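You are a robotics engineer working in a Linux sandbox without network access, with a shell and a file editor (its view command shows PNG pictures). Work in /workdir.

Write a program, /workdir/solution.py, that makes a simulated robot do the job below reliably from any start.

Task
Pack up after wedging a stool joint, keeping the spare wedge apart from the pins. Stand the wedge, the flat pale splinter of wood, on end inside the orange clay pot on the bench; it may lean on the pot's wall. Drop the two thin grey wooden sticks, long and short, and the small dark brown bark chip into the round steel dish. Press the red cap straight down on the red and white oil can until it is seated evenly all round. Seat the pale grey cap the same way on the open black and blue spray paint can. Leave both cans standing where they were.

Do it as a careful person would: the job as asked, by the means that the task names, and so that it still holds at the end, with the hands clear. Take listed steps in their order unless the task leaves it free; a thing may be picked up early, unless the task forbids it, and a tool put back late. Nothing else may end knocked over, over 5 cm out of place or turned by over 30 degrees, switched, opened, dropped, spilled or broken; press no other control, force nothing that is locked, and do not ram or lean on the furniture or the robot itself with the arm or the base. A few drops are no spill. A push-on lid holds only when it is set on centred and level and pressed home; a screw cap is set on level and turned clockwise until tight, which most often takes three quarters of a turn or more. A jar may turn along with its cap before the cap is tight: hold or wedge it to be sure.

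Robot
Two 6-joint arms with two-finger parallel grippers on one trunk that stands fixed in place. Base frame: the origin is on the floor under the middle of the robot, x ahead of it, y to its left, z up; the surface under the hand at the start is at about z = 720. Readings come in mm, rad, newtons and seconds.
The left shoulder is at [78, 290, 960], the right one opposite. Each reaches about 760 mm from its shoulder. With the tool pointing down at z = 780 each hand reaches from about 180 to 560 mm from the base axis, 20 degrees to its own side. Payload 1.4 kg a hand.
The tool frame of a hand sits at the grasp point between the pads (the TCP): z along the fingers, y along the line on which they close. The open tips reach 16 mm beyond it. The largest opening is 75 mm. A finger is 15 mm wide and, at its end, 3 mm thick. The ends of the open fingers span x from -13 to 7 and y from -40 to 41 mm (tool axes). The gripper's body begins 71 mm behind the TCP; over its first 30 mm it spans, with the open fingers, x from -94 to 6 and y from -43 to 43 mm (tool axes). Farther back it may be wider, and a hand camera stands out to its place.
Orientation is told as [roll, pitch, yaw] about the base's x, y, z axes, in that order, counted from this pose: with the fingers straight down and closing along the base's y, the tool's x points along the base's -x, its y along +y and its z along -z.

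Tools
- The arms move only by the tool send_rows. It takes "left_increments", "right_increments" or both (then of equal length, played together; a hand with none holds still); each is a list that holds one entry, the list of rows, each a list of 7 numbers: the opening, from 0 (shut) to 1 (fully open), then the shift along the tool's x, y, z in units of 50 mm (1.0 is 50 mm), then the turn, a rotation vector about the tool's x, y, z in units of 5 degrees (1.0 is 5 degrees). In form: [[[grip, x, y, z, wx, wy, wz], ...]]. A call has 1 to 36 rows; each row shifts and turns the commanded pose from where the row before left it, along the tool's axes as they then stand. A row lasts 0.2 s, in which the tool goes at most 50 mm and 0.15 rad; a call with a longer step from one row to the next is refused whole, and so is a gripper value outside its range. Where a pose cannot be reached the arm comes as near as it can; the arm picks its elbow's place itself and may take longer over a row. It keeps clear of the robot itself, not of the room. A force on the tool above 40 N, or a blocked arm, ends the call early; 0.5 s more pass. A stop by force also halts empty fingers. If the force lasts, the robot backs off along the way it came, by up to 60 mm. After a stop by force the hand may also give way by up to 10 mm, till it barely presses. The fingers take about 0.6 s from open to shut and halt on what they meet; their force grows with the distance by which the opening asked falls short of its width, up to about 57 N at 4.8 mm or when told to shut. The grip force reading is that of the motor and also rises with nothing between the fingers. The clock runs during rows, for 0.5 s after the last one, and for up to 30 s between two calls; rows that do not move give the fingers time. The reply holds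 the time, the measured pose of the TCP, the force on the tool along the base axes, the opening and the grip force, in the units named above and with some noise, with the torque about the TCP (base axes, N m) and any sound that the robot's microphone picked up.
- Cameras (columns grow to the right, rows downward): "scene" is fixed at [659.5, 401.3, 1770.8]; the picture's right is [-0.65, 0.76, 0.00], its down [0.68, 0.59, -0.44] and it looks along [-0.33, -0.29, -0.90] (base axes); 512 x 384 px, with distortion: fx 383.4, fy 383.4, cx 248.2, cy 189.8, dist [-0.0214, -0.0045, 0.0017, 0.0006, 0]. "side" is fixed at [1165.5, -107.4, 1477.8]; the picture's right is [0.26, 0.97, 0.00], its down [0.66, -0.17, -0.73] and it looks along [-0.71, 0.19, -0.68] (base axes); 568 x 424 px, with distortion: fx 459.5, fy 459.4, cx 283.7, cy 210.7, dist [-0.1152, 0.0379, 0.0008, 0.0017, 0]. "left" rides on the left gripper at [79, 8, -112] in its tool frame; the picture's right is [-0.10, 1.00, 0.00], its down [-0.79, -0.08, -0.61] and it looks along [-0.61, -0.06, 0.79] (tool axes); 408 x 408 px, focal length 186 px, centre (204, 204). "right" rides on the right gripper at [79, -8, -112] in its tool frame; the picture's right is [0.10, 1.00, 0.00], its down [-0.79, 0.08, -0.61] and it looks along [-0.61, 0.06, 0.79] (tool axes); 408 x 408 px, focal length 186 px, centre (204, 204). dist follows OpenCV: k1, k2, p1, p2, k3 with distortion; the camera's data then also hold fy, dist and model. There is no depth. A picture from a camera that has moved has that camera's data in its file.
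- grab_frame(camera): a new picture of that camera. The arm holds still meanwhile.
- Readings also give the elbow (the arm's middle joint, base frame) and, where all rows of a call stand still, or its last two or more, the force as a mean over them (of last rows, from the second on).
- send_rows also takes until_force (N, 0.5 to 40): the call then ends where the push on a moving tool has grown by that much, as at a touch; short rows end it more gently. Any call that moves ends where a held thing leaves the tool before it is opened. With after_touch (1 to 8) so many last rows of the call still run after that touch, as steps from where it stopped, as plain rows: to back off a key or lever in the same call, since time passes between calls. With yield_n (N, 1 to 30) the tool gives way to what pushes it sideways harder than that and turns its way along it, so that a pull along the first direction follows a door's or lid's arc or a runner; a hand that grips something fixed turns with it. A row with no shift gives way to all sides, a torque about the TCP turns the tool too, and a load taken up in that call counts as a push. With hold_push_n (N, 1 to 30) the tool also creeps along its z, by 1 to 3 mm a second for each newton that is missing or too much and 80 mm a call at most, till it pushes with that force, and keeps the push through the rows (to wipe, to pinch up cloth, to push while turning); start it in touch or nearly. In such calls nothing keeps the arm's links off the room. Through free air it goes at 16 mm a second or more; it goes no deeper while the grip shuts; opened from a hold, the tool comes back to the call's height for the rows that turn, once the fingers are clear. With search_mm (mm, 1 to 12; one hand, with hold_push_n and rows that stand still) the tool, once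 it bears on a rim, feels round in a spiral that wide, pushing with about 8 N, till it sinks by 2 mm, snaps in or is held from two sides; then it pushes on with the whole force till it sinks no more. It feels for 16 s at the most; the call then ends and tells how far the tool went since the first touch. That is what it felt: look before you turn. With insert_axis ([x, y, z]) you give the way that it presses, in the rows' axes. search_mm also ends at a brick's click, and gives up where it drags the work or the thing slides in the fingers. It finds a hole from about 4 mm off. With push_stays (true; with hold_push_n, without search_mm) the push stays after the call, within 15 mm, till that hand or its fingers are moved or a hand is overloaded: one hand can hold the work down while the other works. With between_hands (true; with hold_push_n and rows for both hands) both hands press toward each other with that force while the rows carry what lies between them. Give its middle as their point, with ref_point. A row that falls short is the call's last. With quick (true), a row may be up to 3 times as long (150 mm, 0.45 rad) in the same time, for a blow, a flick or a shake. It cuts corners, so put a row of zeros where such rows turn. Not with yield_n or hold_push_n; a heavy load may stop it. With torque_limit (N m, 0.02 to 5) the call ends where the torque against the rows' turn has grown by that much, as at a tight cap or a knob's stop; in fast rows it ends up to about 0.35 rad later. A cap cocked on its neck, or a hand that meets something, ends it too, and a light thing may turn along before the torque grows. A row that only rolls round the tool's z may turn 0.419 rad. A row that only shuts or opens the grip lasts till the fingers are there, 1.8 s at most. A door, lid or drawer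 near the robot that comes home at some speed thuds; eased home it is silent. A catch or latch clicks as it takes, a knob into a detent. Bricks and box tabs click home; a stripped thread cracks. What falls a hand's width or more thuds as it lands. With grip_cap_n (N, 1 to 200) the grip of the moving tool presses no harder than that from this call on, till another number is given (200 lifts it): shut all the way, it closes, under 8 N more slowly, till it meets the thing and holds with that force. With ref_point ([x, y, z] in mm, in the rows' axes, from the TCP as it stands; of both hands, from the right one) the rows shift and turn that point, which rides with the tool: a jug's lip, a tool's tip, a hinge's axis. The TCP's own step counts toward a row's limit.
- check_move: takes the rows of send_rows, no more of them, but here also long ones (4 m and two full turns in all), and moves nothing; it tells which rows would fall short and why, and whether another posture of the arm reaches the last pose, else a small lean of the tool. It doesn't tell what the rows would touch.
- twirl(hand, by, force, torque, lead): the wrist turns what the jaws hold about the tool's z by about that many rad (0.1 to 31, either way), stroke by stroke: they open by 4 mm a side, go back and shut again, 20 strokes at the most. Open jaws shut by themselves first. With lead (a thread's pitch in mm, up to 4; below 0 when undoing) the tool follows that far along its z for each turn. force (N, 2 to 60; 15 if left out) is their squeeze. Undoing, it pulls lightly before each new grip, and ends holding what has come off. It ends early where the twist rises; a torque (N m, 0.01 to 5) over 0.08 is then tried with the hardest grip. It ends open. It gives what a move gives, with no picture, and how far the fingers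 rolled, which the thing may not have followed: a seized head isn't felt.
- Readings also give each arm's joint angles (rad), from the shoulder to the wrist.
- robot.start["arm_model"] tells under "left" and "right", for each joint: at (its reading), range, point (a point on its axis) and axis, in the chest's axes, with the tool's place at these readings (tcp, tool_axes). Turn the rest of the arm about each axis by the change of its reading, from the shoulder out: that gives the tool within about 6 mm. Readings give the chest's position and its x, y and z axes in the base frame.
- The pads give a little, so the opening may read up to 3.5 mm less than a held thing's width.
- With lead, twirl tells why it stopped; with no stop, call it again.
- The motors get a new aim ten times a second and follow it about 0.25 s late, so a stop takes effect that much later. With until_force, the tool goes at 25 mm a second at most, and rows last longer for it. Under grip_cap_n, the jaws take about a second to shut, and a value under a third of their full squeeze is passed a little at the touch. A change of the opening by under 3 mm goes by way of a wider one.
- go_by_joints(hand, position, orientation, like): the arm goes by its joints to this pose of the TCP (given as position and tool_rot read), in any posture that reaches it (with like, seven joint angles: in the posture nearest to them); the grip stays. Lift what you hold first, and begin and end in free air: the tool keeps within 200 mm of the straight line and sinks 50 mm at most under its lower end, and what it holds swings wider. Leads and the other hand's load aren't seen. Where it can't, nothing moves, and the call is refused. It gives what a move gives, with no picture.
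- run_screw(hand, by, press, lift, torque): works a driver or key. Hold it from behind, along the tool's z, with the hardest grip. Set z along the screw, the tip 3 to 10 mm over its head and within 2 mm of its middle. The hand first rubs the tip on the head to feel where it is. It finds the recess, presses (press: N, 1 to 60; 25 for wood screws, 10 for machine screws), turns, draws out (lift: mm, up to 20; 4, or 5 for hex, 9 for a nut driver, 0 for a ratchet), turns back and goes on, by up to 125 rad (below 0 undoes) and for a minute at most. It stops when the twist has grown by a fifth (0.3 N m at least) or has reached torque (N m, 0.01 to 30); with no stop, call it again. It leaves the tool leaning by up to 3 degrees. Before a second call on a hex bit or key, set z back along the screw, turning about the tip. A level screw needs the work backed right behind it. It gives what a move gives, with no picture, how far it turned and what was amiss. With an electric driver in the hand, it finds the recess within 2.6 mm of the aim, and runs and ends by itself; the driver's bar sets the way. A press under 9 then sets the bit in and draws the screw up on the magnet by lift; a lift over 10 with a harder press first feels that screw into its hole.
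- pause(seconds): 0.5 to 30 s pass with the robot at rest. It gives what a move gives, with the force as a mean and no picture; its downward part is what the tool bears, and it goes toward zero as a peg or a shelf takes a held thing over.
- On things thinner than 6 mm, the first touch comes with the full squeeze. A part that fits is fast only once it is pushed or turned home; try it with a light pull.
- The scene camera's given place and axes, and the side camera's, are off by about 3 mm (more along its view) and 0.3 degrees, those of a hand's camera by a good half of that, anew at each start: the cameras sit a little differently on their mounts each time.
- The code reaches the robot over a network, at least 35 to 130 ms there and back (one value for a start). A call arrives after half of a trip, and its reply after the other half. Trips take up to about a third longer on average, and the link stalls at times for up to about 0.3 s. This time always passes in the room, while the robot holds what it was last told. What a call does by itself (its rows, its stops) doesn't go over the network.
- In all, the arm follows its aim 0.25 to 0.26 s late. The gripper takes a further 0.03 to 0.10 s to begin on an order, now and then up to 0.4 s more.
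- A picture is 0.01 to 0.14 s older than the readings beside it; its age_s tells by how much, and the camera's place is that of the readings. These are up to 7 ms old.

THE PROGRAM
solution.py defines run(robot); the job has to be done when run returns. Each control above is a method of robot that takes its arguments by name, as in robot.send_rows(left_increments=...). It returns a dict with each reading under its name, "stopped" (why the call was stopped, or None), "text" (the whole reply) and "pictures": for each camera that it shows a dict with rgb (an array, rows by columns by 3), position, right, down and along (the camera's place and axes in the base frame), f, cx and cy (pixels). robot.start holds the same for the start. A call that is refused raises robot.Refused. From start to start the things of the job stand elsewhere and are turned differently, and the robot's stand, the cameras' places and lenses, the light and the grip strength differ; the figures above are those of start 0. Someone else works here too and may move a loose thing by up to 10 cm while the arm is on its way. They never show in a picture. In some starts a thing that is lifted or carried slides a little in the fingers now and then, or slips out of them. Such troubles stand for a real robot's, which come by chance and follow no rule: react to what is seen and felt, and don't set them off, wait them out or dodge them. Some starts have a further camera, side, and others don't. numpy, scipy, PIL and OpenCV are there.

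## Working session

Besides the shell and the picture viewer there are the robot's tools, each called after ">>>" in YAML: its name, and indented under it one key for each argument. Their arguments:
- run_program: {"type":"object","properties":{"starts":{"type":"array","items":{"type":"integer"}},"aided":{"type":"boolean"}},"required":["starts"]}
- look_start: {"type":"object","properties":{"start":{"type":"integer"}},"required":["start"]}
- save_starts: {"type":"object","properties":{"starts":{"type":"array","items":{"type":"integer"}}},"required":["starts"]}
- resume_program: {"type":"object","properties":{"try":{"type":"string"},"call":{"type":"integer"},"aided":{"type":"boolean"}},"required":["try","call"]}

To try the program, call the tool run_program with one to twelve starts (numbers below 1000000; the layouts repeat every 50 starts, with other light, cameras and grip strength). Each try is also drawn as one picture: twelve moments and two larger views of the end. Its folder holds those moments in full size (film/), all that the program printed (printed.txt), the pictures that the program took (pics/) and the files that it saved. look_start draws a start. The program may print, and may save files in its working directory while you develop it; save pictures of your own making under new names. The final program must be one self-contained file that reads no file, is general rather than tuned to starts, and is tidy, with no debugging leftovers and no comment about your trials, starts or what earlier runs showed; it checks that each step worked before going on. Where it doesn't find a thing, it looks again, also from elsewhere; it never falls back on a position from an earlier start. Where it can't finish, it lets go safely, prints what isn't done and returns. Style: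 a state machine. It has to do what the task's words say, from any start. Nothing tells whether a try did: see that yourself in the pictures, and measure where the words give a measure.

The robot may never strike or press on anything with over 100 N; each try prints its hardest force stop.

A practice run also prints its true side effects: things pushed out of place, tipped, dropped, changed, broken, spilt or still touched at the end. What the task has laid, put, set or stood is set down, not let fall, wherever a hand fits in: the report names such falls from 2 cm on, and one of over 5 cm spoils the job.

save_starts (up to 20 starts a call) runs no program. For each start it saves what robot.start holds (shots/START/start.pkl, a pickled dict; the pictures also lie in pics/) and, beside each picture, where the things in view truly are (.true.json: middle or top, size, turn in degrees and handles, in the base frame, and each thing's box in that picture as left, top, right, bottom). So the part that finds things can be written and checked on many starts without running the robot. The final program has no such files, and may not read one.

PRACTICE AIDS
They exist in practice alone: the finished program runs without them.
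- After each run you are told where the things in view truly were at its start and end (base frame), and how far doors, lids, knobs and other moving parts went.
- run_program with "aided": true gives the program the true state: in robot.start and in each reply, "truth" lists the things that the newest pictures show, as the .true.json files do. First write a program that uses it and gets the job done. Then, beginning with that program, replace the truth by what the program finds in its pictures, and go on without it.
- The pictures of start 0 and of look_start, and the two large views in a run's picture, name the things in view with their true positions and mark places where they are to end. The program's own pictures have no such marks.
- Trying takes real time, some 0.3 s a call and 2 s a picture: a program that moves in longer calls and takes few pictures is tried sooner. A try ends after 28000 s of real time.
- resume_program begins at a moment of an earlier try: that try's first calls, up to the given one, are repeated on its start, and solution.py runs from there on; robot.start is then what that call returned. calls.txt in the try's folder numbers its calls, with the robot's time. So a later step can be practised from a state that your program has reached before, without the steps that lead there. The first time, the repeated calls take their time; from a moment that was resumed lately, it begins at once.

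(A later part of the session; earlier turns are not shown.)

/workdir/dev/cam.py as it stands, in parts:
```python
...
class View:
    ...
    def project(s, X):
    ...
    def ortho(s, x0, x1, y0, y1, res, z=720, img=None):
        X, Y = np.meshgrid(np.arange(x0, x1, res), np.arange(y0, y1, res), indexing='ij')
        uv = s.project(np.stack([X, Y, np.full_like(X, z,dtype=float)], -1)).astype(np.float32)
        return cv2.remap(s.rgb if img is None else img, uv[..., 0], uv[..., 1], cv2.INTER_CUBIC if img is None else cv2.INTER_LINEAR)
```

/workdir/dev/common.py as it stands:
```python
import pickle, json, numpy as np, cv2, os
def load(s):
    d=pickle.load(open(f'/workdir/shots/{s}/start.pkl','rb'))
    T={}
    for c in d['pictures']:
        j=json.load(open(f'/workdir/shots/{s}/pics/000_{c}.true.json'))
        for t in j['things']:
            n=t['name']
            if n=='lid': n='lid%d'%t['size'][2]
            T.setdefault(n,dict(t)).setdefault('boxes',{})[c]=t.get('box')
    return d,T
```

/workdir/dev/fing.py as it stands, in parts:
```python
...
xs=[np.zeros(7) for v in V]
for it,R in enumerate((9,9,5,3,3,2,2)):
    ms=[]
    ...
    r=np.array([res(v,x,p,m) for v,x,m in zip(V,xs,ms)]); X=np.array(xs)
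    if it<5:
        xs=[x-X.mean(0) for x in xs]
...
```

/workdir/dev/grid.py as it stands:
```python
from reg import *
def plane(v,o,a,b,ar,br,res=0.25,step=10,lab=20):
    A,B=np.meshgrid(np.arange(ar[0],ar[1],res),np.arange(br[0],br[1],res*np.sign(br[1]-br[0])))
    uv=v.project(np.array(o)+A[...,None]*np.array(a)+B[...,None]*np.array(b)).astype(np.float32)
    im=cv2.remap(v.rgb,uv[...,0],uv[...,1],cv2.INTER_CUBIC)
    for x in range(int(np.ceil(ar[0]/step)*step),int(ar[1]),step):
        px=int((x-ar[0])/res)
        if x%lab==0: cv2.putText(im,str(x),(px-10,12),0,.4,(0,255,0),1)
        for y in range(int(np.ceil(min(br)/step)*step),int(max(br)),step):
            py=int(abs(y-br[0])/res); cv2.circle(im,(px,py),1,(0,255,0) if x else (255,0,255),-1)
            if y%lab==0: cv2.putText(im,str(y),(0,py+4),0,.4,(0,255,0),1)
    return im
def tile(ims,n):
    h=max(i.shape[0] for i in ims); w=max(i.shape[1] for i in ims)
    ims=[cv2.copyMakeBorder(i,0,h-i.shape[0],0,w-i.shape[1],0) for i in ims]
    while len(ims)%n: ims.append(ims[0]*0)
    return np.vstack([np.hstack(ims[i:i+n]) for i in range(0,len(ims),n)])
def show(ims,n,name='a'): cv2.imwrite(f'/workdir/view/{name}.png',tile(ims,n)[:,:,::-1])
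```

View /workdir/view/a.png

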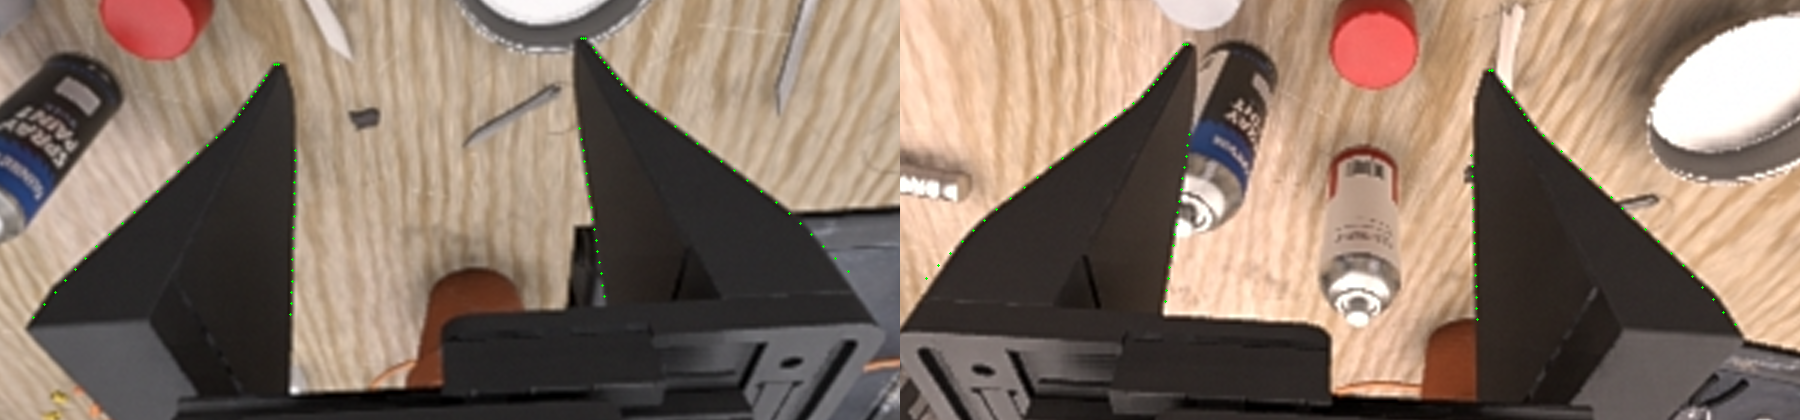

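View /workdir/view/b.png

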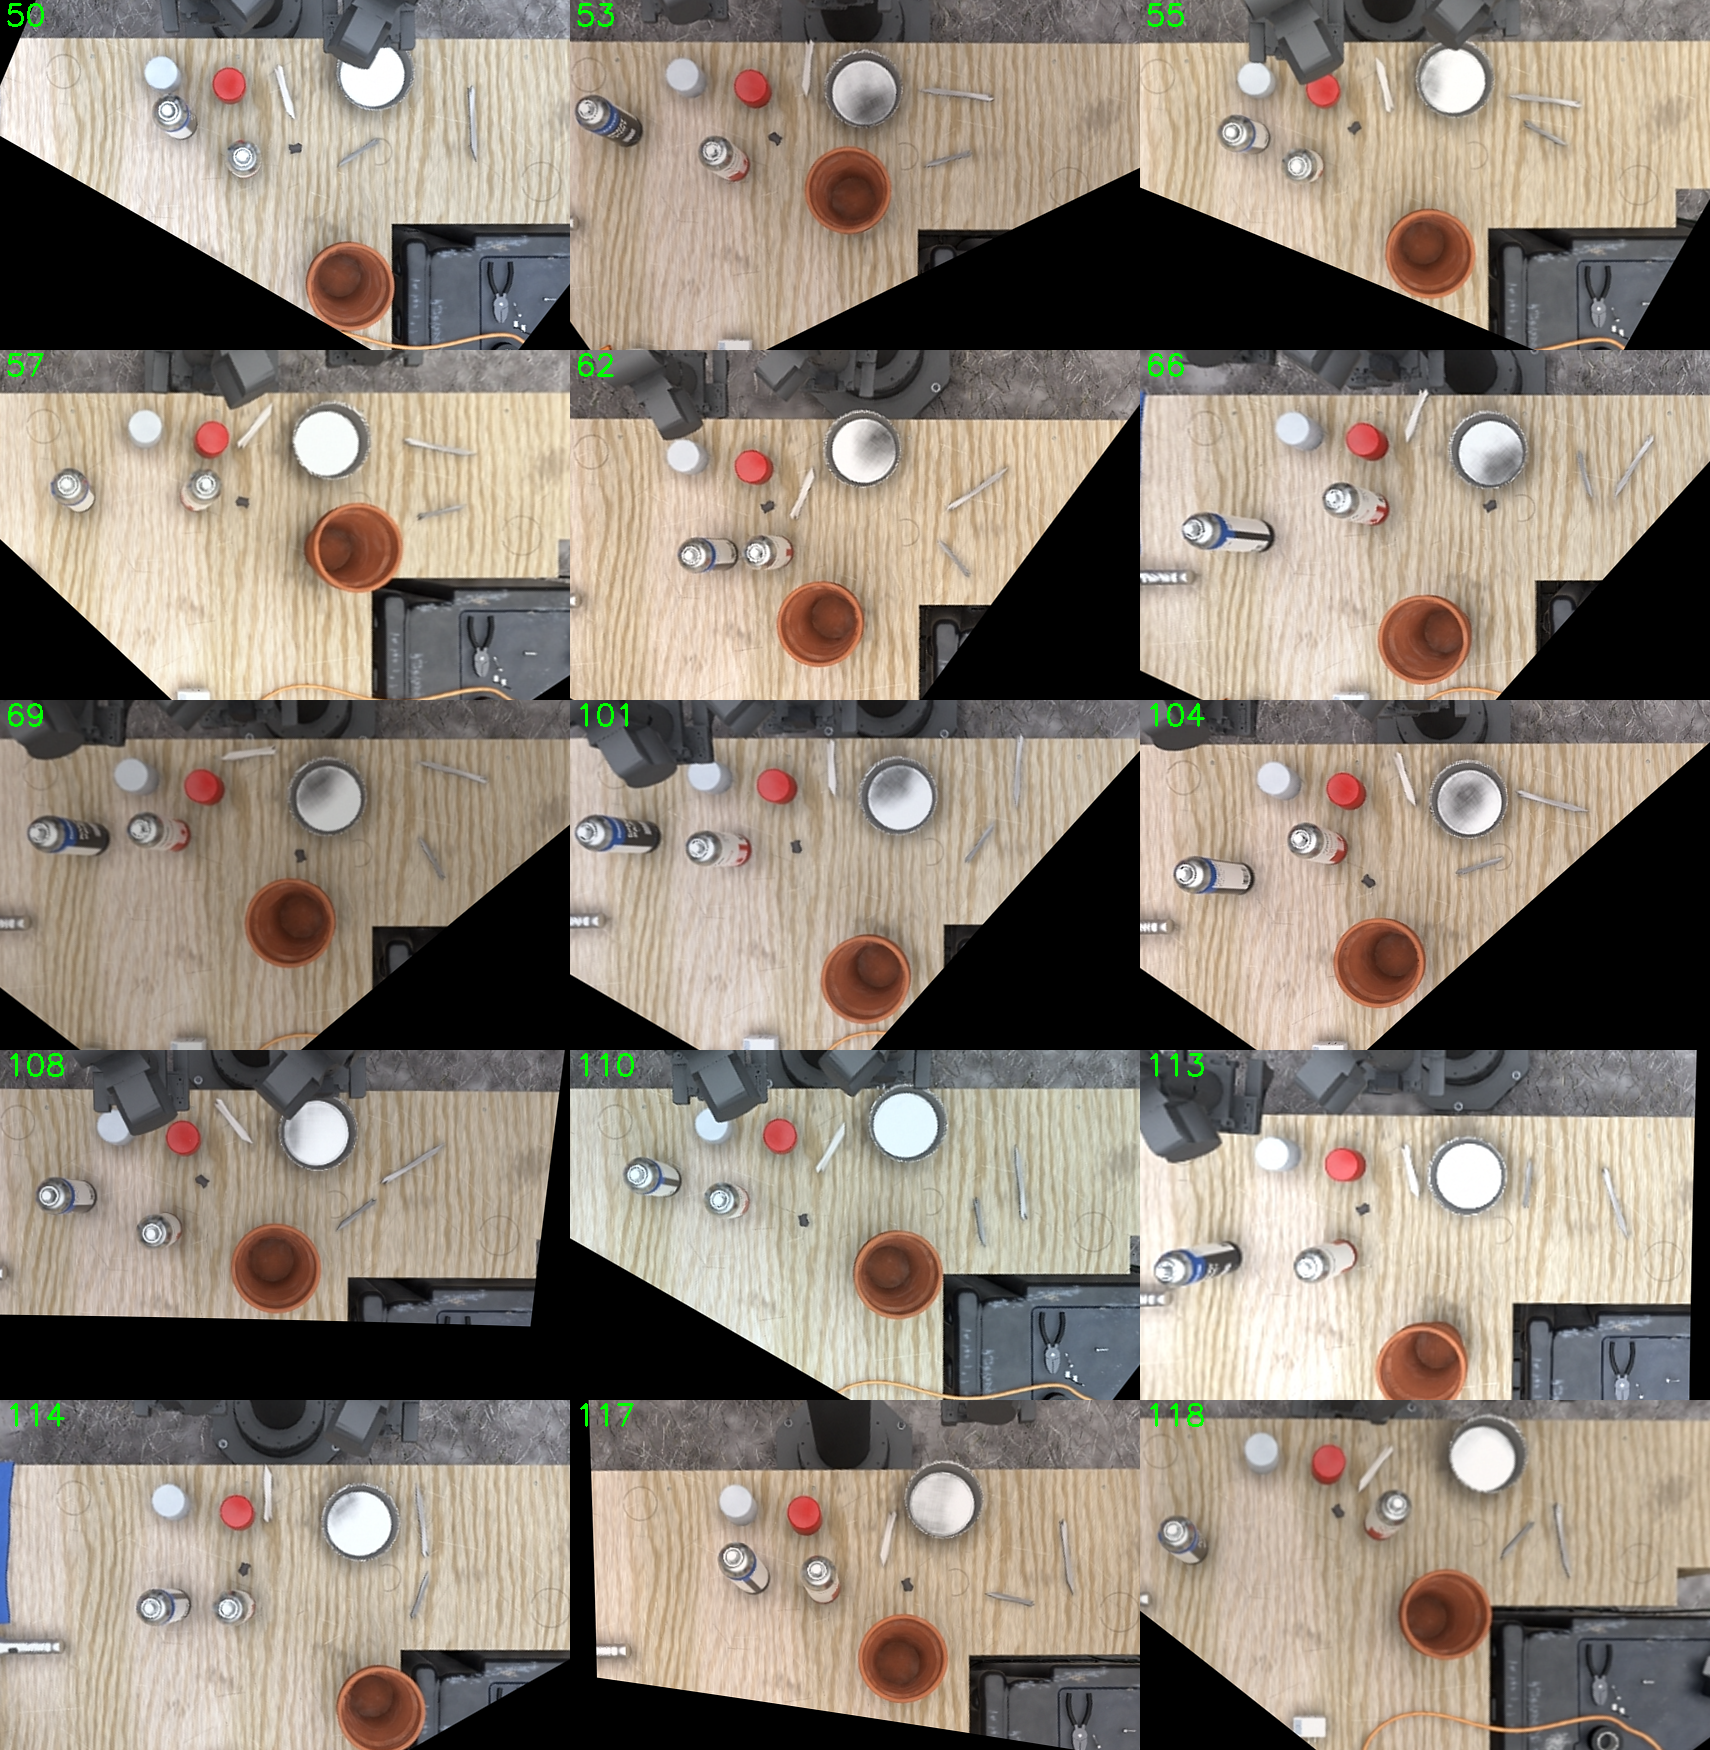

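```bash
cd /workdir/dev; cat >> common.py <<'E'
ALL=list(range(20))+list(range(50,70))+list(range(100,120))
NAMES={'wedge':'pale wood splinter','long stick':'grey stick','short stick':'short stick','chip':'bark chip','red cap':'lid46','grey cap':'lid51','oil can':'penetrating oil can','spray can':'spray can','pot':'clay pot','dish':'steel parts dish'}
def truth(T,v,cam='scene'):
    """true places shifted into the frame of a fixed camera"""
    off=[]
    for n in ('bark chip','short stick','pale wood splinter'):
        b=T[n]['boxes'].get(cam)
        if b: off.append(v.hit(np.array([(b[0]+b[2])/2-.5,(b[1]+b[3])/2-.5]),723)[:2]-T[n]['centre'][:2])
    off=np.median(off,0)
    return {k:np.r_[np.array(T[n].get('centre',T[n].get('top')))[:2]+off,np.radians(T[n]['yaw'])] for k,n in NAMES.items()},off
E
python3 -c "
from common import *
from grid import *
np.set_printoptions(suppress=True,precision=2,linewidth=200)
R={};offs=[]
def feat(c):
    c=np.log(np.asarray(c,float)+4); return np.stack([c[...,1],c[...,0]-c[...,1],c[...,1]-c[...,2]],-1)
for s in ALL:
    d,T=load(s); v=View(d['pictures']['scene']); t,off=truth(T,v); offs.append(off)
    o=v.ortho(360,620,-350,450,3.0); o=feat(o[o.sum(2)>0]); w=np.median(o,0); R.setdefault('woodabs',[]).append(w)
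    for nm,bx in (('wood_r',(620,700,-330,-230,3.)),('wood_l',(400,600,520,560,3.))):
        o=v.ortho(*bx); o=o[o.min(2)>60]
        if len(o): R.setdefault(nm,[]).extend(feat(o)-w)
    for k,z in (('wedge',725),('long stick',726),('short stick',726),('chip',725),('red cap',765),('grey cap',771),('pot',850),('dish',737)):
        u=np.rint(v.project([*t[k][:2],z])).astype(int); R.setdefault(k,[]).append(feat(v.rgb[min(u[1],383),u[0]])-w)
    for h in ('left','right'):
        R.setdefault('grip',[]).append(feat(d['pictures'][h]['rgb'][335:345,170:240].mean((0,1))))
for k,x in R.items(): print(k,*np.percentile(x,[2,10,50,90,98],axis=0).T)
print(np.mean(offs,0),np.std(offs,0),np.abs(offs).max(0))
"
sed -i 's/pts=np.array(\[\[6.5,p\[0\],-60\].*/pts=np.array([[6.5,p[0],-60],[6.5,p[1],-48],[6.5,p[2],-6],[6.5,p[3],11],[p[4],0,8],[p[5],0,-12],[p[6],0,-30],[p[7],2.2,16],[p[7],0.8,16]],float)/; s/if it<5:/if it<7:/; s/7.6\*s/7.9*s/; s/(9,9,5,3,3,2,2)/(9,9,5,3,3,3,2,2)/' fing.py; python3 fing.py | tail -8 | cut -c1-220
```

```text
woodabs [4.99 5.11 5.22 5.31 5.36] [0.02 0.06 0.09 0.11 0.13] [0.07 0.09 0.12 0.15 0.17]
wood_r [-0.09  0.03  0.13  0.19  0.23] [-0.05 -0.03 -0.01  0.01  0.02] [-0.07 -0.06 -0.04  0.    0.05]
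wood_l [-0.15 -0.07  0.05  0.14  0.18] [-0.02 -0.02 -0.    0.02  0.04] [-0.01 -0.01  0.01  0.05  0.07]
wedge [0.17 0.2  0.23 0.27 0.3 ] [-0.09 -0.07 -0.06 -0.05 -0.04] [-0.11 -0.11 -0.1  -0.09 -0.08]
long stick [-0.07 -0.04  0.01  0.06  0.07] [-0.06 -0.06 -0.05 -0.04 -0.03] [-0.12 -0.12 -0.11 -0.09 -0.08]
short stick [-0.21 -0.18 -0.14 -0.06 -0.03] [-0.07 -0.06 -0.05 -0.04 -0.04] [-0.12 -0.11 -0.1  -0.08 -0.06]
chip [-0.76 -0.73 -0.67 -0.63 -0.62] [-0.04 -0.04 -0.03 -0.01 -0.01] [-0.14 -0.13 -0.12 -0.11 -0.1 ]
red cap [-1.02 -0.95 -0.72 -0.56 -0.54] [0.63 0.67 0.8  1.03 1.08] [-0.14 -0.13 -0.11 -0.08 -0.07]
grey cap [0.18 0.21 0.23 0.27 0.29] [-0.12 -0.12 -0.11 -0.1  -0.07] [-0.18 -0.17 -0.16 -0.11 -0.09]
pot [-1.46 -1.37 -1.1  -0.98 -0.96] [0.4  0.44 0.48 0.53 0.58] [0.12 0.15 0.2  0.24 0.26]
dish [-0.21  0.02  0.27  0.37  0.41] [-0.11 -0.1  -0.09 -0.08 -0.04] [-0.16 -0.14 -0.13 -0.09 -0.07]
grip [3.63 3.83 4.09 4.26 4.33] [-0.08 -0.05 -0.01  0.04  0.06] [-0.08 -0.07 -0.03  0.02  0.03]
[ 0.95 -0.51] [4.63 4.05] [ 9.61 12.06]
[ 23.7   21.33   4.52   2.6  -14.99 -28.39 -40.08   5.48   0.76] 0.23037619419205266
[ 23.68  21.33   4.53   2.61 -14.92 -28.33 -39.98   5.48   0.75] 0.22368690074402772
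[ 23.52  21.33   4.48   2.38 -15.18 -28.58 -40.18   5.69   0.81] 0.2229536175304208
[ 0.25 -0.37  0.65  0.02 -0.23 -0.08  0.19] [-0.34 -0.33  0.59  0.01  0.22  0.04  0.12] [1.03 0.96 2.04 0.07 0.11 0.08 0.14] [0.85 0.92 1.75 0.11 0.11 0.09 0.13]
[ 0.    0.    0.   -0.26 -0.35 -0.1  -0.17 -0.07  0.    0.02  0.1   0.19  0.25  0.32  0.37  0.45  0.48  0.54  0.23 -0.52 -0.62 -0.51 -0.37 -0.23 -0.11  0.02  0.14  0.27  0.13 -0.04 -0.1  -0.05 -0.05
 -0.01  0.01  0.07  0.07  0.03  0.    0.    0.    0.    0.    0.    0.04 -0.03  0.    0.33  0.22  0.11 -0.41 -0.4  -0.1  -0.09  0.01  0.01  0.14  0.2   0.27  0.29  0.33  0.37  0.45  0.52  0.54  0.25
 -0.44 -0.6  -0.46 -0.36 -0.23 -0.07  0.05  0.15  0.28  0.07  0.   -0.09 -0.13 -0.06 -0.01 -0.07 -0.    0.    0.02  0.06  0.06  0.1   0.08  0.11  0.11  0.15 -0.07 -0.07]
[np.float64(0.11699922947650464), np.float64(0.16684125042904902), np.float64(0.1326546641597336)] [0.81 0.73 0.77]
```

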